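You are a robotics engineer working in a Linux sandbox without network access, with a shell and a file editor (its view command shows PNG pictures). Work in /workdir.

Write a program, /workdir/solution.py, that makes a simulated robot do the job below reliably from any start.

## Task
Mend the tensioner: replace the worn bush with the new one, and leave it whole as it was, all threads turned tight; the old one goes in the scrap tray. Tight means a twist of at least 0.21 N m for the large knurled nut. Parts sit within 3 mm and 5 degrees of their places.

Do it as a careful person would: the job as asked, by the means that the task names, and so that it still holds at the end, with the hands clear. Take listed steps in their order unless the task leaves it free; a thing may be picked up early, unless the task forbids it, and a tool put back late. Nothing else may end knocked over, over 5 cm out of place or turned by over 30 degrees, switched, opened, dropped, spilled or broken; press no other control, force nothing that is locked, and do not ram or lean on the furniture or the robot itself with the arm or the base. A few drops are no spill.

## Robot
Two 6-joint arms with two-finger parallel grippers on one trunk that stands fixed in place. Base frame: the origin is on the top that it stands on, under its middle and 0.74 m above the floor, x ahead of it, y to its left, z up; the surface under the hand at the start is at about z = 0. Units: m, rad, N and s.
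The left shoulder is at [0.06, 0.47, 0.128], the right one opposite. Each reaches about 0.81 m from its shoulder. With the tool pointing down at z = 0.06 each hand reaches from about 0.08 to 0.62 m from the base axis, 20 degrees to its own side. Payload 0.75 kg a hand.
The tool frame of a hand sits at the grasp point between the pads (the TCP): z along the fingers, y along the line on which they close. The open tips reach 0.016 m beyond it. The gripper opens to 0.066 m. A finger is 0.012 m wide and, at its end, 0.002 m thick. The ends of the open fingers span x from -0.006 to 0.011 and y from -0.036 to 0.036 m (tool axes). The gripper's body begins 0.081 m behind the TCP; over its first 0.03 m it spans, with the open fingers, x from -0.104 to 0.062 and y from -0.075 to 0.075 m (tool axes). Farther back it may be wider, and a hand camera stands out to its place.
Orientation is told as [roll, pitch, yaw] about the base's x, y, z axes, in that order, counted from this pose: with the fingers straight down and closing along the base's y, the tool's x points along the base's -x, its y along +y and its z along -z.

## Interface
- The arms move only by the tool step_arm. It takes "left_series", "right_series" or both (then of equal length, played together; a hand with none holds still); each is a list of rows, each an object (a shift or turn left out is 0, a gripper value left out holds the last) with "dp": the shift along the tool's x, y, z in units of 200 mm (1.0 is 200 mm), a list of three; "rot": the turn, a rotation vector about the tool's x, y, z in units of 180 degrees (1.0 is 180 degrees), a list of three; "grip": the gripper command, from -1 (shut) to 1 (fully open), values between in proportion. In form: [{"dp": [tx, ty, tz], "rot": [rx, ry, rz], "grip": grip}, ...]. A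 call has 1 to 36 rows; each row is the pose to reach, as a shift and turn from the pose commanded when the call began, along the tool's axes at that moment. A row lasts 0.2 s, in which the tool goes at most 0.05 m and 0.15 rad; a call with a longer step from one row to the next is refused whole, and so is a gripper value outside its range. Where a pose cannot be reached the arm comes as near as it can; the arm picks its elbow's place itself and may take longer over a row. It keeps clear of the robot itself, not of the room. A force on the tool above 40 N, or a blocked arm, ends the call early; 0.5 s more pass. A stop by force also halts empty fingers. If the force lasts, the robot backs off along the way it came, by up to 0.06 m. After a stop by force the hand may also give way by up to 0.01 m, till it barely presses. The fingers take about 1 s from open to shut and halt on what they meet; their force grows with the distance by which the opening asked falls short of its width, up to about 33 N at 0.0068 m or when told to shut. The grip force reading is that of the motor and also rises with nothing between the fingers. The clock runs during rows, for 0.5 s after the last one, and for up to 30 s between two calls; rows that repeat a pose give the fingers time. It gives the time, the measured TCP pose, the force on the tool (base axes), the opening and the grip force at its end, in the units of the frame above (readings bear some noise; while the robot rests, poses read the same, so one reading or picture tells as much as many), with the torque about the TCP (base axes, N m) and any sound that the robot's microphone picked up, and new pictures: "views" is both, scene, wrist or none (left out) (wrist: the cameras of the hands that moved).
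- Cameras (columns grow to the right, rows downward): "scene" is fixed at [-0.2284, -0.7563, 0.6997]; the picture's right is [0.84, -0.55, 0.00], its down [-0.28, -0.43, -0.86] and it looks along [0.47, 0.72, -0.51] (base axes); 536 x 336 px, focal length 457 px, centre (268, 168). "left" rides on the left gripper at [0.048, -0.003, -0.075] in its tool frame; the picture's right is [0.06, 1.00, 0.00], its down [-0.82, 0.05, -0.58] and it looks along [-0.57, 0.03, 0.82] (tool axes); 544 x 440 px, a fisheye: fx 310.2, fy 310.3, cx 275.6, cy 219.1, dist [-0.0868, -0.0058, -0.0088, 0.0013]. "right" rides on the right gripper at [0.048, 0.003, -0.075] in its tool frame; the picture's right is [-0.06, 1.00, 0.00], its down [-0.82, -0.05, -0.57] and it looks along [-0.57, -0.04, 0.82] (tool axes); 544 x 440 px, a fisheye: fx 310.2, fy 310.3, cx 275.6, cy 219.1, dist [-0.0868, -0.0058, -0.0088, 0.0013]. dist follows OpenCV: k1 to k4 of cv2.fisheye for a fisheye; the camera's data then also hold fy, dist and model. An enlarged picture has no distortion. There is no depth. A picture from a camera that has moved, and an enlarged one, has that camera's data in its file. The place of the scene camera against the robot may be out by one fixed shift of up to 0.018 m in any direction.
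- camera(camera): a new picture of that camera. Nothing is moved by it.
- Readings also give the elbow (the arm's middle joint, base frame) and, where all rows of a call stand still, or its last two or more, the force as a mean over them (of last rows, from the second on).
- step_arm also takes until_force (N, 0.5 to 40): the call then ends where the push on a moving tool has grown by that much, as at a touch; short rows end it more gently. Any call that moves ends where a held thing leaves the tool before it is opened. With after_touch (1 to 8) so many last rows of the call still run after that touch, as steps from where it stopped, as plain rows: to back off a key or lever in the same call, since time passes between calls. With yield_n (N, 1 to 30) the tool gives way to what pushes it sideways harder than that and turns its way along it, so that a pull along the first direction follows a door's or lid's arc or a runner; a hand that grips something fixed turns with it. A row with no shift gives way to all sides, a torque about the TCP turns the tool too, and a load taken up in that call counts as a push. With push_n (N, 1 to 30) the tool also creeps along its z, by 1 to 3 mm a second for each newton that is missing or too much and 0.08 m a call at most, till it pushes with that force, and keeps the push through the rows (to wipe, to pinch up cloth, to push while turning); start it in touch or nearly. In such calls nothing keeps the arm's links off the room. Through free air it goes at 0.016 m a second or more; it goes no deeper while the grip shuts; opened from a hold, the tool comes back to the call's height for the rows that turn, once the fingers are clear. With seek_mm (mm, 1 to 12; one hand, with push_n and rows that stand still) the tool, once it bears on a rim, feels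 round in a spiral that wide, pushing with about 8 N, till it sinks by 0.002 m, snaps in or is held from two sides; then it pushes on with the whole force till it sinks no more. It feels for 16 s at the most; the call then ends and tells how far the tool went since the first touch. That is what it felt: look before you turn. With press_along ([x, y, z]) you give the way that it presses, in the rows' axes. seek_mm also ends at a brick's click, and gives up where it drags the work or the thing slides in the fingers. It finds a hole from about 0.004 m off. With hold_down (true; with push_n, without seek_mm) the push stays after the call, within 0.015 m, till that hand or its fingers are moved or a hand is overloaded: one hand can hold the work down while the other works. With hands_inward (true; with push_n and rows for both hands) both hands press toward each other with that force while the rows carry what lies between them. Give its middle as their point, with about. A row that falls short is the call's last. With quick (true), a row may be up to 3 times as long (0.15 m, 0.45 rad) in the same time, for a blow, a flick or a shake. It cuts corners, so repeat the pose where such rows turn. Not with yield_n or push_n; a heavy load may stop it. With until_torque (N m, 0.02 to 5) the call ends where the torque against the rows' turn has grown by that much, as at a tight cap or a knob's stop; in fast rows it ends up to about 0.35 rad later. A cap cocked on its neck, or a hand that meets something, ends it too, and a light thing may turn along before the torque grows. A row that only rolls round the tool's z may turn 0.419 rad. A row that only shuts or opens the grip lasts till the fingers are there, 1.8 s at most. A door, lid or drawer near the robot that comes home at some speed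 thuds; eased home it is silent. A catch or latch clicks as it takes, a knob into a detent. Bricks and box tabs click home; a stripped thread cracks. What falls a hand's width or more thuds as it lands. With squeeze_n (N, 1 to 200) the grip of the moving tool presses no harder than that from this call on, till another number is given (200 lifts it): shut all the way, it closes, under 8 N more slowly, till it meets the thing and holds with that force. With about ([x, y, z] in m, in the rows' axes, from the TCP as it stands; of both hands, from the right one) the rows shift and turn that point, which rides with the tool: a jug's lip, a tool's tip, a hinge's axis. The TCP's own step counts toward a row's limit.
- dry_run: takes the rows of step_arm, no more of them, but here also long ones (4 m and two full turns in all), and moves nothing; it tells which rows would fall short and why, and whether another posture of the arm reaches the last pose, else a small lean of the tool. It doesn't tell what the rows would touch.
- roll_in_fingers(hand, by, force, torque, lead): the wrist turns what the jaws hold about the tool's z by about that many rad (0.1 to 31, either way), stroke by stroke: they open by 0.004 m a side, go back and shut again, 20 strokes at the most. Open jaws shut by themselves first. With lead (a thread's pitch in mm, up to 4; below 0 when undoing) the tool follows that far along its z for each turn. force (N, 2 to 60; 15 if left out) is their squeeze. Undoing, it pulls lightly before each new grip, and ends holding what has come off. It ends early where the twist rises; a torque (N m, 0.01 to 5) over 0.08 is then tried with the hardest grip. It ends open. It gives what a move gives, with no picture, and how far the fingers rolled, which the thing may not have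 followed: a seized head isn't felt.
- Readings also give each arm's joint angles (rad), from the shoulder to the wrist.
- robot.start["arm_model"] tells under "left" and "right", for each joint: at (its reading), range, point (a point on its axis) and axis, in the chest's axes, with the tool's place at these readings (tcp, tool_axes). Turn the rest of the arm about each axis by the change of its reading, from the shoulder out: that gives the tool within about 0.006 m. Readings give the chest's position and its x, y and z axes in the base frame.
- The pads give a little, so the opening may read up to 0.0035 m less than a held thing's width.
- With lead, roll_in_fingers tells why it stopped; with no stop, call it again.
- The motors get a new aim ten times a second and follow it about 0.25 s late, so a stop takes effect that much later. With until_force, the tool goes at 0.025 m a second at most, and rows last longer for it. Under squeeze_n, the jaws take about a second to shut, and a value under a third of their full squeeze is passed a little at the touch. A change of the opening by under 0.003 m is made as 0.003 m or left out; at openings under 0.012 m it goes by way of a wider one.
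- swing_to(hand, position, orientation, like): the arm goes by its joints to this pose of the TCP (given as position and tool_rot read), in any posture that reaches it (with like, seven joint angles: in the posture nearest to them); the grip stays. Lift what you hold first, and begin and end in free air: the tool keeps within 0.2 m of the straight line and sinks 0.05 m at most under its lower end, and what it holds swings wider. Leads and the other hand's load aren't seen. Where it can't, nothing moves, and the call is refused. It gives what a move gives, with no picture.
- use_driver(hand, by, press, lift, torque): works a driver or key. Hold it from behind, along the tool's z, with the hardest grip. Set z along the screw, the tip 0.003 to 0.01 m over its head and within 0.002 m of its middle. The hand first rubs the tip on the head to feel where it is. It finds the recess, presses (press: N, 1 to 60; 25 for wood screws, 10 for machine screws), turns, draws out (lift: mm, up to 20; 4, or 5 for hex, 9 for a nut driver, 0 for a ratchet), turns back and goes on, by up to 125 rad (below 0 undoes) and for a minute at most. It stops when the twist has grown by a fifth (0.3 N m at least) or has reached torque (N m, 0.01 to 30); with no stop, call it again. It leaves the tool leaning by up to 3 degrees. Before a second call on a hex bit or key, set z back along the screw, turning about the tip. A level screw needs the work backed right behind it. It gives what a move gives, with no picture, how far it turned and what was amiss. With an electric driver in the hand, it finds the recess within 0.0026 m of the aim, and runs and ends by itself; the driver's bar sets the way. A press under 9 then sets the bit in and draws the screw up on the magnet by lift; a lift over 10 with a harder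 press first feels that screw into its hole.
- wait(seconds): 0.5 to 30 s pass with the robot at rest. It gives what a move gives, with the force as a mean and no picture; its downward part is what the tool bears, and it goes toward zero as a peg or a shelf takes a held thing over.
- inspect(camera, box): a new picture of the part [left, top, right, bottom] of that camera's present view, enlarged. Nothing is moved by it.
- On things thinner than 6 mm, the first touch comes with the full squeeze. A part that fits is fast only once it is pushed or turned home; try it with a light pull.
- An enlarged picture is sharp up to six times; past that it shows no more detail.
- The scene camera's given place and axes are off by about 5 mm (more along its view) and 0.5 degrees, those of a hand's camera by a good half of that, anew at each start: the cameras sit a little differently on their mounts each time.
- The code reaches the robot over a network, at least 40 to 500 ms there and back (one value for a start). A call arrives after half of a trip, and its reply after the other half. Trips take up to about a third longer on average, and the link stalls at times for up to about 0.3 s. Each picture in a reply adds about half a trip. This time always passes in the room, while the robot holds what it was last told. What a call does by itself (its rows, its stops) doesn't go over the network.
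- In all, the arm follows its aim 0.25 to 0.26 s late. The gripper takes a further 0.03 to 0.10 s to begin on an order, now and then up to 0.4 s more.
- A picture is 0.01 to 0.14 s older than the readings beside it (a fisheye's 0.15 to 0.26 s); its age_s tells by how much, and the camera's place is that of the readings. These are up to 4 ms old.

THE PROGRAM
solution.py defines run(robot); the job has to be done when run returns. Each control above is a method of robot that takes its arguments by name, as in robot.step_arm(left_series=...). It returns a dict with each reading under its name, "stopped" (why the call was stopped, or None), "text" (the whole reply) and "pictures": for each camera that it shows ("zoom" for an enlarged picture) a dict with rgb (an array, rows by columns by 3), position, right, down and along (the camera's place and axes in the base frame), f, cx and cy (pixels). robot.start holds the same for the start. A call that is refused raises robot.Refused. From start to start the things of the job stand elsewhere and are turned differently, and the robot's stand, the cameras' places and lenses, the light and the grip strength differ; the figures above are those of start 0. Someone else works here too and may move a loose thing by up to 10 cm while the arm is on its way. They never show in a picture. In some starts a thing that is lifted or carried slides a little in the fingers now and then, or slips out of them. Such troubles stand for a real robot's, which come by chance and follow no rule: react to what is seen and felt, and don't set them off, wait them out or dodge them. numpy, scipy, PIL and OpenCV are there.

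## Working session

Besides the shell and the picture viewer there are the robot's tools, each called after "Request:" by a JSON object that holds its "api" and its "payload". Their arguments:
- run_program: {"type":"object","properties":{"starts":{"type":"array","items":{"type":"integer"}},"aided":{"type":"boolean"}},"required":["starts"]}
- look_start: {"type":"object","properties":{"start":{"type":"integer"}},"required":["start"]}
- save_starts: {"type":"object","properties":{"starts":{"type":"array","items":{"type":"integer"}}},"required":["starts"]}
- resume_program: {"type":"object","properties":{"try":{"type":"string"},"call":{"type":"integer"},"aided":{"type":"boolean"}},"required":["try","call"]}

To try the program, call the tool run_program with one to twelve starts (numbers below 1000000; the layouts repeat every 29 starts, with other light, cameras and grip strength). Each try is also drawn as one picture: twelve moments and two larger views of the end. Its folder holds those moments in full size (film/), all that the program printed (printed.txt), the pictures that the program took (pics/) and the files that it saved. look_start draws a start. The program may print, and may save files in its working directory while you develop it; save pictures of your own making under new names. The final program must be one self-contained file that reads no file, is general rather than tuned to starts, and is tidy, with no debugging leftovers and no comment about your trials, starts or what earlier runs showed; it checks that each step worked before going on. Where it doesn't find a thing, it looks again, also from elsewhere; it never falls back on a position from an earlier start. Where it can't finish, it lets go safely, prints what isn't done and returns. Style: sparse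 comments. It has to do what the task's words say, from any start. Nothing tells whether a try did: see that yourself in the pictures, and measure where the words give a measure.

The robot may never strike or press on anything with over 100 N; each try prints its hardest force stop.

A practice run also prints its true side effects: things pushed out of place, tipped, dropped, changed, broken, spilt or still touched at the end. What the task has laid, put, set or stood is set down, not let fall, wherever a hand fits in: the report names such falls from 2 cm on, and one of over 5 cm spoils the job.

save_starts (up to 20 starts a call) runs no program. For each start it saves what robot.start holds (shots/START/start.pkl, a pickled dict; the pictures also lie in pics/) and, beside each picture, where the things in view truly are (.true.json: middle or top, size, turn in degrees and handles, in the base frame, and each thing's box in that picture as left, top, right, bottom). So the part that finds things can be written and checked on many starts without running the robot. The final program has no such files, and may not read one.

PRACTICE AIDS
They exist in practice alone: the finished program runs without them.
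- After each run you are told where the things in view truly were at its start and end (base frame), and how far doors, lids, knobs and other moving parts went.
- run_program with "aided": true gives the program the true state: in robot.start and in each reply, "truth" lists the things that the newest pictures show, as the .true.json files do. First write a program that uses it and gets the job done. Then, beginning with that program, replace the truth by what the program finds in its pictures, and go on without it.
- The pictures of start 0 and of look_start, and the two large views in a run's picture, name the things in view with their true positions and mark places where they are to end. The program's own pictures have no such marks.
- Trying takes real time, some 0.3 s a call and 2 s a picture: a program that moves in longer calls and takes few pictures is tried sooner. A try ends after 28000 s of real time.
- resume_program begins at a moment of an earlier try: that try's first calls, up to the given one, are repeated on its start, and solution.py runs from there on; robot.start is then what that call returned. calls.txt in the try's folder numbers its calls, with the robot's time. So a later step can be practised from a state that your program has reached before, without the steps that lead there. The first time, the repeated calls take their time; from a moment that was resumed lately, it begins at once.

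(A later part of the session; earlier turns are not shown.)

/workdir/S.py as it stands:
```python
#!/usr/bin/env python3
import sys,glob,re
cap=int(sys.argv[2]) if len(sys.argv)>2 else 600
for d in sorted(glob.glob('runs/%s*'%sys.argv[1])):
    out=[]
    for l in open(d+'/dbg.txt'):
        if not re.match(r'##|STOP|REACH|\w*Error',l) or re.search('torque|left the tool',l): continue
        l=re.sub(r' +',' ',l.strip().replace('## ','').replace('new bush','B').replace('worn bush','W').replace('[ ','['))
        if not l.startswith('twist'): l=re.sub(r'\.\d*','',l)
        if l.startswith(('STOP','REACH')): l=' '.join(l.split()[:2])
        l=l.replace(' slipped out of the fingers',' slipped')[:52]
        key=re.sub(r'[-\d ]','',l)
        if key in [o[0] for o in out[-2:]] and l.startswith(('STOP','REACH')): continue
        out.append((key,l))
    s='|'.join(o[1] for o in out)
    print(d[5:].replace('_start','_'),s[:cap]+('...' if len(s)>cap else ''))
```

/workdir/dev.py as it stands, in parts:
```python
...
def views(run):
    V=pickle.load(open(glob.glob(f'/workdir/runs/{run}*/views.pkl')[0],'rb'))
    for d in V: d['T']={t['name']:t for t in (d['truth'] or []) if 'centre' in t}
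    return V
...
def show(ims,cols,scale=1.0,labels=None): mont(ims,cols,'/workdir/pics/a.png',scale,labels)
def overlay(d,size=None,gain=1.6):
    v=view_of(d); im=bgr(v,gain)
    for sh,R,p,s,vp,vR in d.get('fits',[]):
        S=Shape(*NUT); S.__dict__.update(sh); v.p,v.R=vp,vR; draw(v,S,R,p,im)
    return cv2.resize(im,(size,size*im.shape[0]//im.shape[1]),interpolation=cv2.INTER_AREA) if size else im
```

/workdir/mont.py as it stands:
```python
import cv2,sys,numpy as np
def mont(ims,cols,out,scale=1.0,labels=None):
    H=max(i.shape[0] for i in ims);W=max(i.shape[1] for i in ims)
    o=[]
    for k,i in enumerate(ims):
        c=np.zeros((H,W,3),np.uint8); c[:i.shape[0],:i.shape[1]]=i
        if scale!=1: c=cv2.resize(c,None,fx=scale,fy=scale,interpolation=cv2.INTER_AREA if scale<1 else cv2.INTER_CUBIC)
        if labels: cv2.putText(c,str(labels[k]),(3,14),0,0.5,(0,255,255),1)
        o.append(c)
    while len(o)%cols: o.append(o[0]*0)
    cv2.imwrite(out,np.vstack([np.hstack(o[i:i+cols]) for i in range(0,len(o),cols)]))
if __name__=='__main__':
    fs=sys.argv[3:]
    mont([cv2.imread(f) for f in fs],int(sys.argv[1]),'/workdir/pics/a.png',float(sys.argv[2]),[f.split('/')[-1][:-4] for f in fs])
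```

Request:
{"api": "run_program", "payload": {"starts": [3021,3022,3023,3024,3025,3026,3027,3028,3029,3030,3031,3032]}}

```text
start 3021: the program ran to its end; ended at 757 s after 560 calls; force stops 0; side effects: none; picture: runs/060_start3021/film.png
truly, at the start (base frame, m): jockey pulley middle [0.26, 0.09, 0.037], turned -90.0 degrees; new bush middle [0.285, -0.107, 0.017], turned -45.0 degrees; steel end collar middle [0.26, 0.09, 0.065], turned -90.0 degrees; large knurled nut middle [0.26, 0.09, 0.077], turned -90.0 degrees; worn bush middle [0.26, 0.09, 0.043], turned -90.0 degrees; scrap tray top [0.173, -0.105, 0.004], turned -92.0 degrees; leaflet middle [0.475, -0.006, 0.133], turned -92.0 degrees; scrap tray middle [0.173, -0.105, 0.015], turned -92.0 degrees
truly, at the end (base frame, m): jockey pulley middle [0.26, 0.09, 0.037], turned -102.0 degrees; new bush middle [0.26, 0.09, 0.043], turned -73.0 degrees; steel end collar middle [0.26, 0.09, 0.065], turned -78.0 degrees; large knurled nut middle [0.26, 0.09, 0.077], turned -86.0 degrees; worn bush middle [0.176, -0.104, 0.021], turned 141.0 degrees; scrap tray top [0.173, -0.105, 0.004], turned -92.0 degrees; scrap tray middle [0.173, -0.105, 0.015], turned -92.0 degrees; leaflet middle [0.475, -0.006, 0.133], turned -92.0 degrees
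The bush is replaced and the nut is tight.

start 3022: the program ran to its end; ended at 977 s after 690 calls; force stops 0; side effects: none; picture: runs/060_start3022/film.png
truly, at the start (base frame, m): jockey pulley middle [0.21, 0.04, 0.037], turned -90.0 degrees; new bush middle [0.152, -0.078, 0.017], turned -100.0 degrees; steel end collar middle [0.21, 0.04, 0.065], turned -90.0 degrees; large knurled nut middle [0.21, 0.04, 0.077], turned -90.0 degrees; worn bush middle [0.21, 0.04, 0.043], turned -90.0 degrees; scrap tray top [0.352, -0.051, 0.004], turned -100.0 degrees; leaflet middle [0.549, 0.035, 0.133], turned -89.0 degrees; scrap tray middle [0.352, -0.051, 0.015], turned -100.0 degrees
truly, at the end (base frame, m): jockey pulley middle [0.21, 0.04, 0.037], turned -98.0 degrees; new bush middle [0.21, 0.04, 0.043], turned -91.0 degrees; steel end collar middle [0.21, 0.041, 0.065], turned -77.0 degrees; large knurled nut middle [0.21, 0.04, 0.077], turned -88.0 degrees; worn bush middle [0.35, -0.052, 0.021], turned 139.0 degrees; scrap tray top [0.352, -0.051, 0.004], turned -100.0 degrees; scrap tray middle [0.352, -0.051, 0.015], turned -100.0 degrees; bronze billet middle [0.61, -0.46, 0.031], turned -90.0 degrees; leaflet middle [0.549, 0.035, 0.133], turned -89.0 degrees
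The bush is replaced and the nut is tight.

start 3023: the program ran to its end; ended at 690 s after 539 calls; force stops 0; side effects: none; picture: runs/060_start3023/film.png
truly, at the start (base frame, m): jockey pulley middle [0.26, 0.09, 0.037], turned -90.0 degrees; new bush middle [0.181, 0.078, 0.017], turned -148.0 degrees; steel end collar middle [0.26, 0.09, 0.065], turned -90.0 degrees; large knurled nut middle [0.26, 0.09, 0.077], turned -90.0 degrees; worn bush middle [0.26, 0.09, 0.043], turned -90.0 degrees; scrap tray top [0.33, -0.186, 0.004], turned -60.0 degrees; scrap tray middle [0.33, -0.186, 0.015], turned -60.0 degrees; leaflet middle [0.577, 0.202, 0.133], turned -76.0 degrees
truly, at the end (base frame, m): jockey pulley middle [0.26, 0.09, 0.037], turned -115.0 degrees; new bush middle [0.26, 0.09, 0.043], turned 142.0 degrees; steel end collar middle [0.261, 0.09, 0.065], turned -93.0 degrees; large knurled nut middle [0.26, 0.09, 0.077], turned -16.0 degrees; worn bush middle [0.327, -0.187, 0.021], turned 90.0 degrees; scrap tray top [0.33, -0.186, 0.004], turned -60.0 degrees; scrap tray middle [0.33, -0.186, 0.015], turned -60.0 degrees; leaflet middle [0.577, 0.202, 0.133], turned -76.0 degrees
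The bush is replaced and the nut is tight.

start 3024: the program ran to its end; ended at 725 s after 532 calls; force stops 0; side effects: none; picture: runs/060_start3024/film.png
truly, at the start (base frame, m): jockey pulley middle [0.26, 0.09, 0.037], turned -90.0 degrees; new bush middle [0.14, 0.011, 0.017], turned 70.0 degrees; steel end collar middle [0.26, 0.09, 0.065], turned -90.0 degrees; large knurled nut middle [0.26, 0.09, 0.077], turned -90.0 degrees; worn bush middle [0.26, 0.09, 0.043], turned -90.0 degrees; scrap tray top [0.273, -0.201, 0.004], turned -120.0 degrees; scrap tray middle [0.273, -0.201, 0.015], turned -120.0 degrees; leaflet middle [0.505, 0.047, 0.133], turned -93.0 degrees
truly, at the end (base frame, m): jockey pulley middle [0.26, 0.09, 0.037], turned -101.0 degrees; new bush middle [0.26, 0.09, 0.043], turned 87.0 degrees; steel end collar middle [0.26, 0.09, 0.065], turned -91.0 degrees; large knurled nut middle [0.26, 0.09, 0.077], turned -102.0 degrees; worn bush middle [0.275, -0.201, 0.021], turned 107.0 degrees; scrap tray top [0.273, -0.201, 0.004], turned -120.0 degrees; scrap tray middle [0.273, -0.201, 0.015], turned -120.0 degrees; leaflet middle [0.505, 0.047, 0.133], turned -93.0 degrees
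The bush is replaced and the nut is tight.

start 3025: the program ran to its end; ended at 674 s after 533 calls; force stops 0; side effects: none; picture: runs/060_start3025/film.png
truly, at the start (base frame, m): jockey pulley middle [0.16, 0.09, 0.037], turned -90.0 degrees; new bush middle [0.075, 0.115, 0.017], turned -34.0 degrees; steel end collar middle [0.16, 0.09, 0.065], turned -90.0 degrees; large knurled nut middle [0.16, 0.09, 0.077], turned -90.0 degrees; worn bush middle [0.16, 0.09, 0.043], turned -90.0 degrees; scrap tray top [0.26, -0.107, 0.004], turned -61.0 degrees; bronze billet middle [0.56, -0.41, 0.031], turned -90.0 degrees; axle grease tin middle [0.55, 0.56, 0.035], turned -5.0 degrees; leaflet middle [0.496, 0.04, 0.133], turned -96.0 degrees; scrap tray middle [0.26, -0.107, 0.015], turned -61.0 degrees
truly, at the end (base frame, m): jockey pulley middle [0.16, 0.09, 0.037], turned -95.0 degrees; new bush middle [0.16, 0.09, 0.043], turned -75.0 degrees; steel end collar middle [0.16, 0.09, 0.065], turned -89.0 degrees; large knurled nut middle [0.16, 0.09, 0.077], turned -103.0 degrees; worn bush middle [0.261, -0.109, 0.021], turned 83.0 degrees; scrap tray top [0.26, -0.106, 0.004], turned -61.0 degrees; scrap tray middle [0.26, -0.106, 0.015], turned -61.0 degrees; bronze billet middle [0.56, -0.41, 0.031], turned -90.0 degrees; leaflet middle [0.496, 0.04, 0.133], turned -96.0 degrees; axle grease tin middle [0.55, 0.56, 0.035], turned -5.0 degrees
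The bush is replaced and the nut is tight.

start 3026: the program ran to its end; ended at 679 s after 527 calls; force stops 0; side effects: none; picture: runs/060_start3026/film.png
truly, at the start (base frame, m): jockey pulley middle [0.26, 0.04, 0.037], turned -90.0 degrees; new bush middle [0.375, 0.028, 0.017], turned 125.0 degrees; steel end collar middle [0.26, 0.04, 0.065], turned -90.0 degrees; large knurled nut middle [0.26, 0.04, 0.077], turned -90.0 degrees; worn bush middle [0.26, 0.04, 0.043], turned -90.0 degrees; scrap tray top [0.246, -0.242, 0.004], turned -97.0 degrees; scrap tray middle [0.246, -0.242, 0.015], turned -97.0 degrees; leaflet middle [0.52, 0.094, 0.133], turned -91.0 degrees
truly, at the end (base frame, m): jockey pulley middle [0.26, 0.04, 0.037], turned -94.0 degrees; new bush middle [0.26, 0.04, 0.043], turned -151.0 degrees; steel end collar middle [0.26, 0.041, 0.065], turned -88.0 degrees; large knurled nut middle [0.26, 0.04, 0.077], turned -101.0 degrees; worn bush middle [0.242, -0.239, 0.021], turned 95.0 degrees; scrap tray top [0.246, -0.242, 0.004], turned -97.0 degrees; scrap tray middle [0.246, -0.242, 0.015], turned -97.0 degrees; leaflet middle [0.52, 0.094, 0.133], turned -91.0 degrees
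The bush is replaced and the nut is tight.

start 3027: the program ran to its end; ended at 750 s after 598 calls; force stops 0; side effects: none; picture: runs/060_start3027/film.png
truly, at the start (base frame, m): jockey pulley middle [0.11, -0.01, 0.037], turned -90.0 degrees; new bush middle [0.059, -0.097, 0.017], turned 48.0 degrees; steel end collar middle [0.11, -0.01, 0.065], turned -90.0 degrees; large knurled nut middle [0.11, -0.01, 0.077], turned -90.0 degrees; worn bush middle [0.11, -0.01, 0.043], turned -90.0 degrees; scrap tray top [0.01, -0.254, 0.004], turned -75.0 degrees; axle grease tin middle [0.5, 0.46, 0.035], turned -5.0 degrees; leaflet middle [0.378, 0.047, 0.133], turned -98.0 degrees; bronze billet middle [0.51, -0.51, 0.031], turned -90.0 degrees
truly, at the end (base frame, m): jockey pulley middle [0.11, -0.01, 0.037], turned -98.0 degrees; new bush middle [0.11, -0.01, 0.043], turned 84.0 degrees; steel end collar middle [0.11, -0.01, 0.065], turned -106.0 degrees; large knurled nut middle [0.11, -0.01, 0.077], turned -97.0 degrees; worn bush middle [0.014, -0.249, 0.021], turned -130.0 degrees; scrap tray top [0.01, -0.254, 0.004], turned -75.0 degrees; leaflet middle [0.378, 0.047, 0.133], turned -98.0 degrees; axle grease tin middle [0.5, 0.46, 0.035], turned -5.0 degrees; bronze billet middle [0.51, -0.51, 0.031], turned -90.0 degrees; scrap tray middle [0.01, -0.254, 0.015], turned -75.0 degrees
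The bush is replaced and the nut is tight.

start 3028: the program ran to its end; ended at 838 s after 609 calls; force stops 0; side effects: none; picture: runs/060_start3028/film.png
truly, at the start (base frame, m): jockey pulley middle [0.26, -0.01, 0.037], turned -90.0 degrees; new bush middle [0.343, 0.025, 0.017], turned -92.0 degrees; steel end collar middle [0.26, -0.01, 0.065], turned -90.0 degrees; large knurled nut middle [0.26, -0.01, 0.077], turned -90.0 degrees; worn bush middle [0.26, -0.01, 0.043], turned -90.0 degrees; scrap tray top [0.353, -0.314, 0.004], turned -106.0 degrees; scrap tray middle [0.353, -0.314, 0.015], turned -106.0 degrees; leaflet middle [0.592, -0.023, 0.133], turned -100.0 degrees
truly, at the end (base frame, m): jockey pulley middle [0.26, -0.01, 0.037], turned -96.0 degrees; new bush middle [0.26, -0.01, 0.043], turned -102.0 degrees; steel end collar middle [0.259, -0.01, 0.065], turned -78.0 degrees; large knurled nut middle [0.26, -0.01, 0.077], turned -103.0 degrees; worn bush middle [0.351, -0.314, 0.021], turned 104.0 degrees; scrap tray top [0.353, -0.314, 0.004], turned -106.0 degrees; scrap tray middle [0.353, -0.314, 0.015], turned -106.0 degrees
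The bush is replaced and the nut is tight.

start 3029: the program ran to its end; ended at 840 s after 620 calls; force stops 0; side effects: none; picture: runs/060_start3029/film.png
truly, at the start (base frame, m): jockey pulley middle [0.11, 0.09, 0.037], turned -90.0 degrees; new bush middle [0.19, 0.052, 0.017], turned 89.0 degrees; steel end collar middle [0.11, 0.09, 0.065], turned -90.0 degrees; large knurled nut middle [0.11, 0.09, 0.077], turned -90.0 degrees; worn bush middle [0.11, 0.09, 0.043], turned -90.0 degrees; scrap tray top [0.021, -0.157, 0.004], turned -87.0 degrees; bronze billet middle [0.51, -0.41, 0.031], turned -90.0 degrees; leaflet middle [0.337, 0.061, 0.133], turned -89.0 degrees; axle grease tin middle [0.5, 0.56, 0.035], turned -5.0 degrees
truly, at the end (base frame, m): jockey pulley middle [0.11, 0.09, 0.037], turned -99.0 degrees; new bush middle [0.11, 0.09, 0.043], turned 167.0 degrees; steel end collar middle [0.11, 0.089, 0.065], turned -103.0 degrees; large knurled nut middle [0.11, 0.09, 0.077], turned -85.0 degrees; worn bush middle [0.02, -0.158, 0.021], turned 37.0 degrees; scrap tray top [0.021, -0.157, 0.004], turned -87.0 degrees; leaflet middle [0.337, 0.061, 0.133], turned -89.0 degrees; bronze billet middle [0.51, -0.41, 0.031], turned -90.0 degrees; axle grease tin middle [0.5, 0.56, 0.035], turned -5.0 degrees; scrap tray middle [0.021, -0.157, 0.015], turned -87.0 degrees
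The bush is replaced and the nut is tight.

start 3030: the program ran to its end; ended at 746 s after 540 calls; force stops 0; side effects: none; picture: runs/060_start3030/film.png
truly, at the start (base frame, m): jockey pulley middle [0.26, 0.09, 0.037], turned -90.0 degrees; new bush middle [0.161, 0.098, 0.017], turned 56.0 degrees; steel end collar middle [0.26, 0.09, 0.065], turned -90.0 degrees; large knurled nut middle [0.26, 0.09, 0.077], turned -90.0 degrees; worn bush middle [0.26, 0.09, 0.043], turned -90.0 degrees; scrap tray top [0.233, -0.179, 0.004], turned -55.0 degrees; leaflet middle [0.518, 0.124, 0.133], turned -78.0 degrees; scrap tray middle [0.233, -0.179, 0.015], turned -55.0 degrees
truly, at the end (base frame, m): jockey pulley middle [0.26, 0.09, 0.037], turned -82.0 degrees; new bush middle [0.26, 0.09, 0.043], turned 77.0 degrees; steel end collar middle [0.26, 0.09, 0.065], turned -91.0 degrees; large knurled nut middle [0.26, 0.09, 0.077], turned -101.0 degrees; worn bush middle [0.237, -0.17, 0.018], turned 35.0 degrees; scrap tray top [0.233, -0.179, 0.004], turned -55.0 degrees; scrap tray middle [0.233, -0.179, 0.015], turned -55.0 degrees; leaflet middle [0.518, 0.124, 0.133], turned -78.0 degrees
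The bush is replaced and the nut is tight.

start 3031: the program ran to its end; ended at 802 s after 542 calls; force stops 0; side effects: none; picture: runs/060_start3031/film.png
truly, at the start (base frame, m): jockey pulley middle [0.21, 0.09, 0.037], turned -90.0 degrees; new bush middle [0.294, 0.091, 0.017], turned -85.0 degrees; steel end collar middle [0.21, 0.09, 0.065], turned -90.0 degrees; large knurled nut middle [0.21, 0.09, 0.077], turned -90.0 degrees; worn bush middle [0.21, 0.09, 0.043], turned -90.0 degrees; scrap tray top [0.299, -0.107, 0.004], turned -75.0 degrees; leaflet middle [0.459, 0.218, 0.133], turned -99.0 degrees; scrap tray middle [0.299, -0.107, 0.015], turned -75.0 degrees
truly, at the end (base frame, m): jockey pulley middle [0.21, 0.09, 0.037], turned -92.0 degrees; new bush middle [0.21, 0.09, 0.043], turned -10.0 degrees; steel end collar middle [0.21, 0.09, 0.065], turned -93.0 degrees; large knurled nut middle [0.21, 0.09, 0.077], turned -103.0 degrees; worn bush middle [0.297, -0.106, 0.021], turned 121.0 degrees; scrap tray top [0.299, -0.107, 0.004], turned -75.0 degrees; leaflet middle [0.459, 0.218, 0.133], turned -99.0 degrees; scrap tray middle [0.299, -0.107, 0.015], turned -75.0 degrees
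The bush is replaced and the nut is tight.

start 3032: the program ran to its end; ended at 861 s after 534 calls; force stops 0; side effects: none; picture: runs/060_start3032/film.png
truly, at the start (base frame, m): jockey pulley middle [0.21, 0.04, 0.037], turned -90.0 degrees; new bush middle [0.129, -0.014, 0.017], turned -30.0 degrees; steel end collar middle [0.21, 0.04, 0.065], turned -90.0 degrees; large knurled nut middle [0.21, 0.04, 0.077], turned -90.0 degrees; worn bush middle [0.21, 0.04, 0.043], turned -90.0 degrees; scrap tray top [0.337, -0.186, 0.004], turned -86.0 degrees; scrap tray middle [0.337, -0.186, 0.015], turned -86.0 degrees; leaflet middle [0.542, -0.063, 0.133], turned -97.0 degrees
truly, at the end (base frame, m): jockey pulley middle [0.21, 0.04, 0.037], turned -81.0 degrees; new bush middle [0.21, 0.04, 0.043], turned 31.0 degrees; steel end collar middle [0.21, 0.04, 0.065], turned -90.0 degrees; large knurled nut middle [0.21, 0.04, 0.077], turned -93.0 degrees; worn bush middle [0.333, -0.187, 0.021], turned 49.0 degrees; scrap tray top [0.337, -0.186, 0.004], turned -86.0 degrees; scrap tray middle [0.337, -0.186, 0.015], turned -86.0 degrees; leaflet middle [0.542, -0.063, 0.133], turned -97.0 degrees
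The bush is replaced and the nut is tight.
```

```bash
cd /workdir && ./S.py 060 500; cp -r src src_ctx10; cat runs/060_start3028/printed.txt | head; ls runs/060_start3028 runs/060_start3028/film
```

```text
060_3021 twist 0.39
060_3022 FAILED 260 the W slipped|found W [76 96 -0] 78|dislodged W [129 244 0] 78|no pick W|stand_up W [129 244 0] 78 -162|stand_up W [125 259 3] 0 -161|twist 0.41
060_3023 FAILED 74 the nut slipped|found nut [89 265 3] 0|twist 0.42
060_3024 twist 0.37
060_3025 REACH 140|twist 0.37
060_3026 found B [339 114 3] 0|no pick B|twist 0.38
060_3027 found nut [108 191 4] 0|no pick nut|twist 0.41
060_3028 FAILED 147 no grip on the pulley|REACH 155|no pick B|twist 0.41
060_3029 REACH 173|no pick W|FAILED 315 the B has turned in the fingers|twist 0.37
060_3030 found W [172 -15 -1 ] 78|no pick W|twist 0.38
060_3031 twist 0.37
060_3032 FAILED 83 no free place for the nut|twist 0.37
The bush is replaced and the nut is tight.
runs/060_start3028:
base.pkl
calls.txt
dbg.txt
film
film.png
log.pkl
pics
printed.txt
solution.py
states.pkl
views.pkl

runs/060_start3028/film:
00_0s.png
01_42s.png
02_67s.png
03_107s.png
04_153s.png
05_210s.png
06_263s.png
07_362s.png
08_499s.png
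09_652s.png
10_724s.png
11_838s.png
```

View /workdir/runs/060_start3028/film.png

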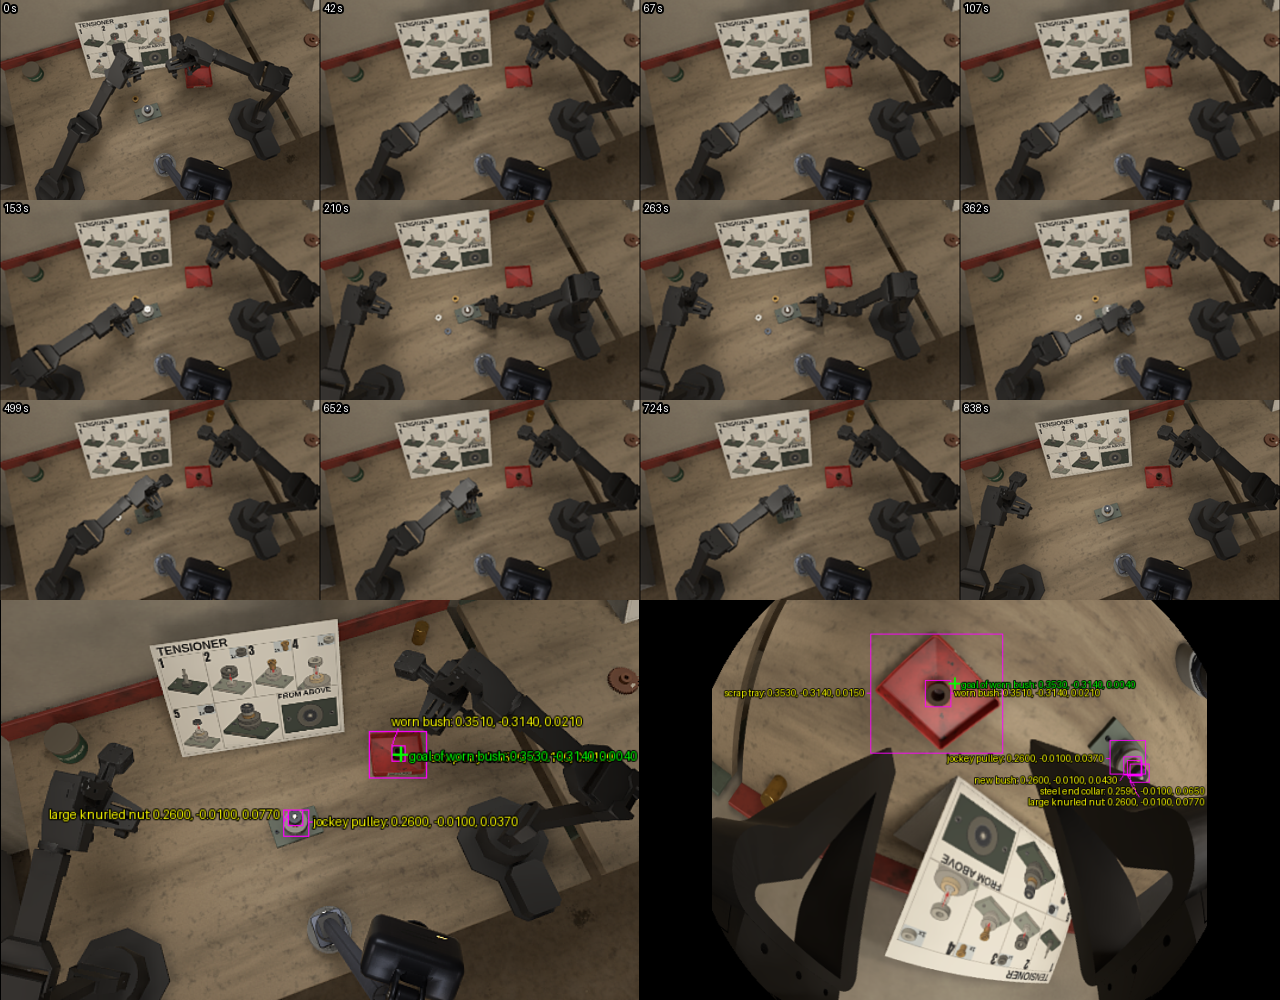

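```bash
cd /workdir && awk '/===== take_out_bush/,/===== scrap_bush/' runs/060_start3028/dbg.txt | cut -c1-170 | head -60; echo; echo -------; awk '/===== take_off_nut/,/===== take_off_collar/' runs/060_start3032/dbg.txt | cut -c1-170 | tail -45
```

```text
===== take_out_bush call 126 t 191.8
   T v17 2 0.55 d [-2.74  6.17 -8.3 ] [ 1.12 -1.64 -7.92]
  tray True [ 338.   -308.      0.11]
  hints v17 [('0.91', array([330.,   9.]))]
   P v18 0.56 d [ 6.1   9.69 -8.43] [-0.72  1.38  0.01]
  sight v18 new bush True [330.35   8.92  -0.2 ] [ 6.1   9.69 -8.43]  0.56
 lane 0 bend 0 gap 49
   T v19 2 0.37 d [-21.99  24.89 -29.57] [-9.65  3.6  -0.05]
   T v20 2 0.35 d [ 18.22  -0.11 -18.65] [-5.69  6.39 -7.38]
 goto True [-1.49  0.58 -1.24] r #142 t215 p[238.1 -49.1  82.3] w66.0 F[ 0.7  1.  -6.2] T[-0.03 -0.05  0.08]
   T v21 2 0.31 d [11.13 23.69 -2.91] [ 0.27 -0.36  0.64]
 goto True [-2.    1.3   0.64] r #145 t219 p[242.3 -37.4  54.2] w66.0 F[-2.2 -7.5  1.5] T[ 0.18 -0.13 -0.03]
## FAILED 147 no grip on the pulley
 goto True [-1.22  0.97 -1.4 ] r #151 t228 p[243.  -37.7  56.1] w66.0 F[ 2.8  9.6 -4.9] T[-0.24  0.15 -0.03]
 goto True [-1.7  -0.82  2.76] r #154 t233 p[ 210.3 -114.9  115.3] w66.0 F[ 2.9  7.4 -4.2] T[ 0.22 -0.2  -0.02]
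REACH 155  row 3 (row 3: the arm can't take that pose from this posture; short by 0.018 m and 0.0 rad)
 goto False [  2.8   -2.81 -16.36] r #155 t234 p[ 214.8 -116.9  167.2] w66.0 F[-2.3  2.7 -2.3] T[ 0.03 -0.18 -0.18]
   T v22 2 0.52 d [ 2.97  6.58 -0.54] [-0.68 -1.05 11.97]
  tray True [ 355.   -303.      0.39]
   T v23 2 0.59 d [  2.58 -10.1   -9.71] [-0.43  0.4  -6.14]
  tray False [ 355.   -303.      0.39]
 survey [254.08  -2.9    0.39] [-9.36  3.32  0.  ] [array([ 4.07, -2.45, -0.03]), array([ 0.57,  5.09, -0.03])] [ 0.34  0.02 -0.01] [ 0.36 -0.3   0.  ] 78
   T v24 2 0.55 d [-1.75  1.13 -8.25] [ 0.52 -0.42  0.78]
  tray True [ 338.   -296.      0.39]
  hints v24 [('0.91', array([334.,  26.]))]
   P v25 0.58 d [ 1.12  2.3  -0.77] [-0.58  1.32 -0.03]
  sight v25 new bush True [334.05  26.21  -8.64] [ 1.11  2.3  -0.77]  0.58
 lane 0 bend 0 gap 49
   T v26 2 0.42 d [-26.42   7.03   0.65] [1.75 4.1  1.8 ]
 goto True [0.58 0.78 2.55] r #172 t264 p[227.3 -67.9  88.5] w66.0 F[ 1.7  6.5 -7. ] T[-0.15  0.07  0.01]
   T v27 2 0.44 d [ 1.71 -0.53  0.79] [-0.56  0.68  2.43]
   T v28 2 0.45 d [ 1.44 -1.64  0.22] [-0.39  0.17 -0.37]
 beside -15
   T v29 2 0.47 d [-0.54 -6.89  2.35] [0.61 1.41 4.26]
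 goto True [ 1.49  1.25 -1.02] l #187 t286 p[257.1  -9.4 111.8] w45.0 F[ 1.3 -0.7  3.3] T[0.19 0.   0.06]
   T v30 2 0.46 d [ 0.02 -0.65 -0.24] [ 0.36 -0.6   0.03]
 goto True [ 1.58  1.59 -0.49] l #189 t288 p[256.7 -10.   87.1] w45.0 F[-0.3  0.   2. ] T[0.1  0.13 0.04]
   T v31 2 0.49 d [ 0.25  0.54 -0.25] [-0.01  0.41  0.48]
 close worn bush True l #193 t293 p[257.   -9.9  70. ] w31.0 F[  6.3 -14.   -0.1] T[ 0.4   0.3  -0.02]
    s2 f6 [-0.12  0.34  0.34] foot26.3 [  1.6  -2.5 -10.3] -0.23
    s2 f8 [ 0.32 -0.15  1.92] foot27.9 [  2.5  -7.8 -12.4] 0.28
    s2 f8 [-0.45  0.12  3.46] foot29.5 [  1.2  -4.3 -13.3] -0.16
    s2 f8 [ 0.12 -0.43  6.39] foot32.4 [  1.3  -4.  -11.6] 0.2
    s2 f8 [-0.65  0.28  7.35] foot33.3 [  2.6  -4.6 -11.7] -0.19
    s2 f10 [ 0.1  -0.05  9.55] foot35.6 [  0.3  -1.7 -16.6] 0.13
    s2 f10 [-0.66  0.26 11.15] foot37.2 [  2.6  -5.9 -13.1] -0.15
    s2 f10 [-0.3  -0.13 13.16] foot39.2 [ -0.8   0.1 -17.8] 0.13
    s2 f10 [-0.39  0.22 15.87] foot41.9 [ 2.9 -6.3 -9.9] -0.22
    s2 f10 [-0.41 -0.18 17.89] foot43.9 [  0.4  -3.  -16.2] 0.12
    s2 f10 [-0.75  0.36 20.25] foot46.3 [  0.1  -0.9 -11.7] -0.05
    s2 f10 [ 0.27  0.01 29.34] foot55.4 [-0.4 -0.6 -7.8] 0.01
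    s0 f0 [-0.11  0.28 29.7 ] foot55.7 [0.2 0.2 2.5] -0.03
    s6 f0 [-0.06 -0.04  3.36] foot59.1 [  5.7 -13.   -0.9] 0.0
    s6 f0 [-0.18 -0.07  5.01] foot60.7 [ 1.8 -5.9 -3.6] 0.01
    s6 f2 [-0.79  1.62  8.  ] foot63.7 [ 0.5 -1.6 -5.3] 0.03
    s6 f4 [-0.26  0.21 15.43] foot71.2 [ 1.4 -1.8 -6.3] 0.06
    s6 f4 [ 0.46 -1.41 26.41] foot82.1 [-0.3  0.  -4.9] 0.03
    s6 f1 [ 0.41 -0.94 30.71] foot86.4 [ 0.5 -1.5 -5.7] 0.04
    s6 f1 [ 0.31 -0.89 33.4 ] foot89.1 [-0.1 -1.9 -5.4] 0.05
    s5 f3 [ 0.06 -0.14 38.11] foot93.8 [ 0.5 -2.  -6.2] 0.06

-------
 close nut True l #40 t84 p[208.6  42.8  91.7] w31.2 F[  4.7 -13.4   0.5] T[0.28 0.16 0.02]
 roll-5.40 False l #41 t88 p[209.9  42.9  93. ] w30.8 F[ 1.7 -6.8  0.1] T[-0.1  -0.17 -0.02] lag2
 roll5.40 False l #44 t96 p[209.2  42.8  92.9] w48.0 F[ 1.9 -3.2 -1.4] T[-0.15  0.01  0.08] lag-5
 close nut True l #48 t101 p[208.9  43.   93.2] w30.8 F[-3.4  9.4 -0.6] T[-0.34  0.15 -0.02]
 roll-5.40 False l #49 t105 p[209.8  43.1  94.6] w30.8 F[-2.5  6.6  2. ] T[-0.16 -0.15 -0.08] lag12
 roll5.40 False l #52 t112 p[210.7  43.2  95.1] w48.0 F[ 0.8 -1.7  0.3] T[0.11 0.02 0.03] lag0
 close nut True l #54 t114 p[209.1  42.2  95.5] w30.8 F[  3.8 -12.3   0.9] T[ 0.36  0.05 -0.03]
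 roll-5.40 False l #55 t118 p[209.6  42.3  96.2] w30.8 F[ 2.6 -7.3 -0.4] T[-0.02 -0.13 -0.03] lag5
    s4 f0 [0.17 0.06 0.04] foot77.2 [ -0.2  -0.1 -13.4] 0.03
    s4 f2 [0.27 0.15 0.77] foot77.9 [  2.3  -5.7 -10.6] -0.01
    s4 f4 [ 0.36 -0.    1.45] foot78.6 [  0.7  -0.9 -14.6] 0.03
    s4 f6 [ 0.14 -0.01  2.18] foot79.4 [  0.3  -0.8 -18.4] 0.04
 roll5.40 False l #62 t130 p[209.7  41.2  98.6] w47.6 F[ 2.1 -2.5 -0.6] T[ 0.14 -0.03 -0.01] lag-3
 close nut True l #65 t134 p[208.4  43.1  96.1] w30.8 F[-0.8  1.4  4.7] T[-0.1   0.07  0.02]
 roll-5.40 False l #66 t138 p[209.5  43.1  96.7] w30.8 F[0.1 0.3 6.6] T[-0.02 -0.19 -0.05] lag3
    s4 f0 [0.5  0.61 3.03] foot81.4 [ 0.9 -1.  -5.4] 0.0
    s4 f0 [0.77 0.53 4.68] foot83.0 [ 1.  -1.3 -6.5] -0.01
    s4 f2 [0.88 0.02 7.86] foot86.2 [ 0.7 -0.6 -6.4] 0.01
    s1 f2 [ 0.8   0.03 10.22] foot88.6 [ 1.9 -6.1 -4.3] 0.0
    s5 f0 [-0.28  0.13  3.85] foot92.4 [-0.2 -0.1 -5.4] 0.0
    s2 f0 [-0.1  -0.34  4.77] foot93.4 [-0.8  0.6 -5.3] 0.02
 goto True [-0.21  0.48 -3.07] l #74 t149 p[210.   43.2 120.8] w30.8 F[ 0.5 -1.3 -6.2] T[-0.22 -0.02  0.01]
   P v7 0.56 d [0.01 0.33 1.15] [-0.03  0.6   0.  ]
  held [ 1.46  0.33 15.91] [ 0.04  0.56 -0.  ] []
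## FAILED 83 no free place for the nut
   P v14 0.57 d [ 0.06 -0.1   0.31] [ 0.05  0.11 -0.  ]
  held [ 1.4   0.22 15.6 ] [-0.02  0.67  0.  ] []
 goto True [ 0.09 -3.28 -0.17] l #89 t170 p[315.8 200.7  32.7] w30.8 F[ 1.2 -1.3  2.1] T[ 0.18  0.15 -0.03]
    s-4 f-0 [ 0.24 -0.34 -4.37] foot11.5 [ 1.3 -0.1  2.2] -0.06
    s-4 f-0 [ 0.42 -0.42 -8.51] foot7.3 [ 1.4 -1.2  3.4] -0.07
    s-4 f-0 [  0.25  -0.49 -11.64] foot4.2 [ 0.2 -1.6  3.1] -0.01
    s-4 f-0 [ -0.04  -0.05 -15.33] foot0.5 [ 2.  -1.2  3.6] -0.08
    s-4 f-0 [ -0.1   -0.08 -15.76] foot0.1 [ 0.1  0.6 15. ] 0.05
    s-4 f-2 [ -0.    -0.21 -15.48] foot0.3 [-2.4  2.9 20.3] 0.04
 set [0.32 0.21 0.  ] l #98 t183 p[314.5 201.5  62.1] w48.0 F[-0.4  0.6 -5.8] T[-0.21 -0.12  0.03]
   P v15 0.54 d [-1.47 -0.13  0.74] [ 0.05  0.06 -0.  ]
  sight v15 nut True [315.12 201.43   1.63] [-1.12  0.97  0.74]  0.54
 goto True [-1.24  1.6  -0.78] l #100 t185 p[313.2 203.1 124.2] w48.0 F[ 0.9 -0.2 -5.6] T[-0.2  -0.11 -0.01]
   T v16 3 0.65 d [ 2.27  2.78 -0.24] [ 0.46 -1.74 -0.3 ]
  tray True [ 331.   -187.      1.14]
   T v17 3 0.52 d [ 1.53 -1.24 -5.11] [1.01 0.93 2.15]
  tray True [ 339.   -179.      1.14]
 survey [204.71  43.1    1.14] [-4.56 11.33  0.  ] [array([ 0.17,  0.2 , -0.  ]), array([ 0.06, -0.7 ,  0.01])] [ 0.13 -0.01  0.  ] [ 0.34 -0.18  0.  ] -84
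  sweep 5.4
===== take_off_collar call 105 t 194.6
```

```bash
cd /workdir && cat dev.py | head -80; cat off.py; sed -n 1,200p devrun.py | head -150
```

```text
import pickle,glob,sys,time
for _f in sorted(glob.glob('/workdir/src/*.py')): exec(compile(open(_f).read(),_f,'exec'))
from mont import mont
np.set_printoptions(precision=2,suppress=True,linewidth=200)
def bgr(v,gain=1.5): return np.clip(v.rgb[...,::-1]*gain,0,255).astype('u1').copy()
def dots(im,uv,col=(0,255,0),r=10):
    for u in np.reshape(uv,(-1,2)): cv2.circle(im,tuple(np.round(np.clip(u,-1e4,1e4)*16).astype(int)),r,col,-1,cv2.LINE_AA,4)
    return im
def draw(v,shape,R,p,im=None,col=(0,255,0)): return dots(bgr(v) if im is None else im,v.outline(shape,R,p)[2],col)
def view_of(d,lean=None):
    R=d['R'] if lean is None else lean@d['lean'].T@d['R']; lean=d['lean'] if lean is None else lean
    return View(d['pic'],d['p']+R@d['camera'],lean,hand_cover(R,d['camera'],d['width']))
def views(run):
    V=pickle.load(open(glob.glob(f'/workdir/runs/{run}*/views.pkl')[0],'rb'))
    for d in V: d['T']={t['name']:t for t in (d['truth'] or []) if 'centre' in t}
    return V
def runs(prefix): return sorted(f.split('/')[-1] for f in glob.glob(f'/workdir/runs/{prefix}*'))
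def show(ims,cols,scale=1.0,labels=None): mont(ims,cols,'/workdir/pics/a.png',scale,labels)
def overlay(d,size=None,gain=1.6):
    v=view_of(d); im=bgr(v,gain)
    for sh,R,p,s,vp,vR in d.get('fits',[]):
        S=Shape(*NUT); S.__dict__.update(sh); v.p,v.R=vp,vR; draw(v,S,R,p,im)
    return cv2.resize(im,(size,size*im.shape[0]//im.shape[1]),interpolation=cv2.INTER_AREA) if size else im
from dev import *
class Fake:
    Refused=Exception
def job(run,n=None):
    f=Fake(); f.start=pickle.load(open(f'runs/{run}/base.pkl','rb')); J=Job(f); St=pickle.load(open(f'runs/{run}/states.pkl','rb'))
    S=pickle.loads(St[max(St) if n is None else n])
    for A,d in zip(J.arms,S['arms']): A.__dict__.update(d); A.held=None
    for P,d in zip(J.parts,S['parts']): P.__dict__.update(d); P.lay(P.slant)
    J.stack=[J.parts[i] for i in S['stack']]; J.__dict__.update(S['rest']); return J
import pickle,time
np.set_printoptions(precision=2,suppress=True,linewidth=200)
def dbg(*a): print(*a,file=open('dbg.txt','a'))
class Rec:
    def __init__(s,robot,base=None):
        s.r=robot; s.start=dict(base or {},**robot.start); s.Refused=robot.Refused
        if base: s.start['pictures']=base['pictures']
        s.log=[('start',{},s.start)]; s.last=dict(s.start); s.n=0; s.states={}; s.job=None; s.views=[]; s.base=base or s.start
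    def __getattr__(s,n):
        if n.startswith('__'): raise AttributeError(n)
        def f(**k):
            r=getattr(s.r,n)(**k); s.log.append((n,k,{a:b for a,b in r.items() if a!='pictures'})); s.last.update(r); s.n+=1
            if n in('camera','inspect'): s.pic=list(r['pictures'].values())[0]
            if r.get('stopped'): dbg('STOP',s.n,r['stopped'])
            if 'out of reach' in r['text']: dbg('REACH',s.n,r['text'].split('out of reach')[1].split('\n')[0][35:140])
            return r
        return f
    def save(s):
        dbg('SAVE',s.n)
        pickle.dump(s.log,open('log.pkl','wb')); pickle.dump(s.views,open('views.pkl','wb')); pickle.dump(s.states,open('states.pkl','wb')); pickle.dump(s.base,open('base.pkl','wb'))
_look=Arm.look
def look(A,*a,**k):
    v=_look(A,*a,**k); rb=A.robot
    rb.views.append(dict(n=rb.n,side=A.side,pic=rb.pic,lean=A.lean,R=A.R,p=A.p,q=A.q,camera=A.camera,width=A.width,truth=rb.last.get('truth'),held=getattr(A.held,'name',None),t=rb.last.get('time_s')))
    return v
Arm.look=look
def tr(rb,*names): return [(t['name'][-6:],t['centre'],t['yaw'],t['tilt']) for t in rb.last.get('truth',[]) if 'centre' in t and any(n in t['name'] for n in names)]
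def st(A):
    r=A.robot.last
    return '%s #%d t%.0f p%s w%.1f F%s T%s'%(A.side[0],A.robot.n,r['time_s'],np.round(A.p*1e3,1),A.width*1e3,np.array(r[A.side+'_wrist_force']),A.torque)
def trace(cls,name,after):
    f=getattr(cls,name)
    def g(s,*a,**k):
        r=f(s,*a,**k); after(s,r,*a,**k); return r
    setattr(cls,name,g)
def deg(R): return np.degrees(turn_of(R))
_ft,_fp=fit_tensioner,fit_part
def fit_tensioner(v,n,R0,p0):
    R,p,s=_ft(v,n,R0,p0); dbg('   T v%d'%(len(RB.views)-1),len(n.pieces)-7,'%.2f'%s,'d',(p+R[:,2]*.06-p0-UP*.06)*1e3,deg(R@R0.T)); RB.views[-1].setdefault('fits',[]).append((n.__dict__,R,p,s,v.p,v.R)); return R,p,s
def fit_part(v,sh,R0,p0,sp):
    R,p,s=_fp(v,sh,R0,p0,sp); s>0.3 and dbg('   P v%d %.2f'%(len(RB.views)-1,s),'d',R0.T@(p-p0)*1e3,deg(R0.T@R)); RB.views[-1].setdefault('fits',[]).append((sh.__dict__,R,p,s,v.p,v.R)); return R,p,s
trace(Arm,'goto',lambda A,r,p,*a,**k: (r and norm(A.p-p)<2e-3) or dbg(' goto',r,(A.p-p)*1e3,st(A)))
trace(Arm,'stroke',lambda A,r,line,R,step,force=0,twist=0: dbg('    s%.0f f%.0f'%(step*1e3,force),(A.p-line)*1e3,'foot%.1f'%((A.p+A.R@A.held.foot-RB.job.site)[2]*1e3) if A.held else '',np.array(A.robot.last[A.side+'_wrist_force']),A.torque[2]))
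trace(Arm,'roll',lambda A,r,a,*b,**k: dbg(' roll%.2f'%a,r,st(A),'lag%.0f'%((A.aim-A.q)[5]*1e3)))
trace(Bench,'close_on',lambda J,r,A,part,*a: dbg(' close',part.name,r,st(A)))
trace(Bench,'sight_held',lambda J,r,A: dbg('  held',A.held.foot*1e3,deg(A.held.axes@np.diag([-1.,1,-1])),tr(A.robot,A.held.name)))
trace(Bench,'set_down',lambda J,r,A,spot,R,so=0: dbg(' set',spot,st(A)))
trace(Bench,'survey',lambda J,r: dbg(' survey',J.site*1e3,J.right.shift*1e3,[deg(A.lean) for A in J.arms],J.new.place,J.tray[0],'%.0f'%np.degrees(J.tray[1])))
trace(Bench,'sight',lambda J,r,A,P,g,doubtful=0: dbg('  sight v%d'%(len(RB.views)-1),P.name,r,g*1e3,(P.place-g)*1e3 if r else '','slant %.0f yaw %.0f'%(np.degrees(P.slant),np.degrees(P.yaw)) if P.fell else '','%.2f'%max(f[3] for f in RB.views[-1]['fits'])))
trace(Bench,'find',lambda J,r,P: dbg('## found',P.name,P.place*1e3,np.degrees(P.slant),'askew'*P.askew))
trace(Bench,'dislodge',lambda J,r,A,P: dbg('## dislodged',P.name,P.place*1e3,np.degrees(P.slant),'askew'*P.askew))
trace(Bench,'stand_up',lambda J,r,A,P: dbg('## stand_up',P.name,P.place*1e3,np.degrees(P.slant),'%.0f'%np.degrees(P.yaw)))
trace(Bench,'hints',lambda J,r,v,P,*a: dbg('  hints v%d'%(len(RB.views)-1),[('%.2f'%s,np.round(p[:2]*1e3)) for s,p in r]))
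trace(Bench,'pick',lambda J,r,A,P,*a,**k: r or dbg('## no pick',P.name))
trace(Bench,'park',lambda J,r,A,*a,**k: k.get('to_tip') and dbg(' parked to tip'))
trace(Job,'gauge',lambda J,r,P,R: dbg(' gauge',P.name,'%.1f'%(P.level*1e3)))
trace(Job,'feel',lambda J,r,w,h,R: dbg('  feel %.0f -> %.1f'%(h*1e3,r*1e3)))
trace(Job,'tighten',lambda J,r: dbg('## twist %.2f'%r))
trace(Bench,'sight_tray',lambda J,r,*a: dbg('  tray',r,J.tray and J.tray[0]*1e3))
trace(Job,'sweep',lambda J,r: dbg('  sweep %.1f'%(r[1]-r[0])))
_Fi=Failed.__init__
def _fi(s,m): _Fi(s,m); dbg('## FAILED',RB.n,m)
Failed.__init__=_fi
_see=Job.see_through
def see(J,step):
    RB.states[RB.n]=dump(J); dbg('=====',step.__name__,'call',RB.n,'t',RB.last['time_s']); return _see(J,step)
Job.see_through=see
_ch=Job.clear_hands
def ch(J): RB.states[RB.n]=dump(J); _ch(J)
Job.clear_hands=ch
_run,_Job=run,Job
trace(Job,'lane',lambda J,r,but=None: but or dbg(' lane %.0f bend %.0f gap %.0f'%(np.degrees(r[0][0]-J.right.facing(J.site)),np.degrees(r[0][1]),r[1]*1e3)))
trace(Job,'beside',lambda J,r: dbg(' beside %.0f'%np.degrees(wrap(bearing(r[:,1])-np.pi/2-J.holder[0][0]))))
def dump(J):
    name=lambda x: J.parts.index(x) if x is not None else None
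    return pickle.dumps(dict(arms=[{k:v for k,v in A.__dict__.items() if k in('aim','trust','lean','table','shift')}|{'held':name(A.held)} for A in J.arms],
      parts=[{k:v for k,v in P.__dict__.items() if k in('place','axes','foot','tilt','level','yaw','fell','slant','askew','shunned')} for P in J.parts],stack=[name(p) for p in J.stack],
      rest={k:v for k,v in J.__dict__.items() if k in('tray','bare','site','yaw','clutter','holder')},stray=name(J.stray)))
def begin(robot,run=None,n=None):
    global RB
    if not run: RB=Rec(robot); RB.job=_Job(RB); return RB.job
    base=pickle.load(open('/workdir/runs/%s/base.pkl'%run,'rb')); RB=Rec(robot,base); now=RB.start; RB.start=base; J=RB.job=_Job(RB)
    S=pickle.loads(pickle.load(open('/workdir/runs/%s/states.pkl'%run,'rb'))[n])
    for A,d in zip(J.arms,S['arms']): A.__dict__.update(d); A.held=None if d['held'] is None else J.parts[d['held']]; A.read(now)
    for P,d in zip(J.parts,S['parts']): P.__dict__.update(d); P.lay(P.slant)
    J.stack=[J.parts[i] for i in S['stack']]; J.__dict__.update(S['rest']); J.stray=None if S.get('stray') is None else J.parts[S['stray']]
    return J
def steps(J,*names):
    for n in names:
        if J.see_through(getattr(J,n)): break
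    RB.states[RB.n]=dump(J); dbg('===== end call',RB.n,'t',RB.last['time_s'])
def _exc(name):
    f=getattr(_Job,name)
    def g(*a,**k):
        try: return f(*a,**k)
        except Failed: raise
        except Exception: dbg('## EXC',traceback.format_exc()[-600:]); raise
    g.__name__=name; setattr(_Job,name,g)
import traceback
for _n in 'look_round take_off_nut take_off_collar take_out_bush scrap_bush fit_bush fit_collar fit_nut clear_hands trace survey'.split(): _exc(_n)
```

```bash
cd /workdir && python3 - <<'E'
from dev import *
V=views('060_start3028')
ids=[17,19,20,21,26,27]
show([overlay(V[i],544,1.3) for i in ids],3,1.0,[str(i) for i in ids])
E
head -12 runs/060_start3028/dbg.txt | cut -c1-200
```

```text
===== look_round call 0 t 0.0
 goto True [-1.48  1.86  0.88] l #1 t3 p[245.2 199.7 320.9] w66.0 F[ 5.1 -7.2  5.2] T[-0.19 -0.03  0.01]
   T v0 4 0.53 d [3.79 6.52 4.15] [-3.54  2.54 -1.89]
  tray True [ 367.   -327.      0.11]
  hints v0 [('1.00', array([334.,  36.]))]
   P v1 0.52 d [ 1.15 -0.28 -0.31] [-0.07  0.71  0.01]
  sight v1 new bush True [333.6   35.6    0.11] [ 1.15 -0.28 -0.31]  0.52
   T v2 4 0.60 d [28.92 -3.17 -6.25] [-1.   -3.84 -4.9 ]
  tray False [ 367.   -327.      0.11]
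 survey [256.39  -7.19   0.11] [-12.73  -1.77   0.  ] [array([ 3.49, -2.59,  0.  ]), array([1.16, 3.8 , 0.  ])] [ 0.33  0.04 -0.  ] [ 0.37 -0.33  0.  ] -12
===== take_off_nut call 12 t 21.4
  sweep 5.4
```

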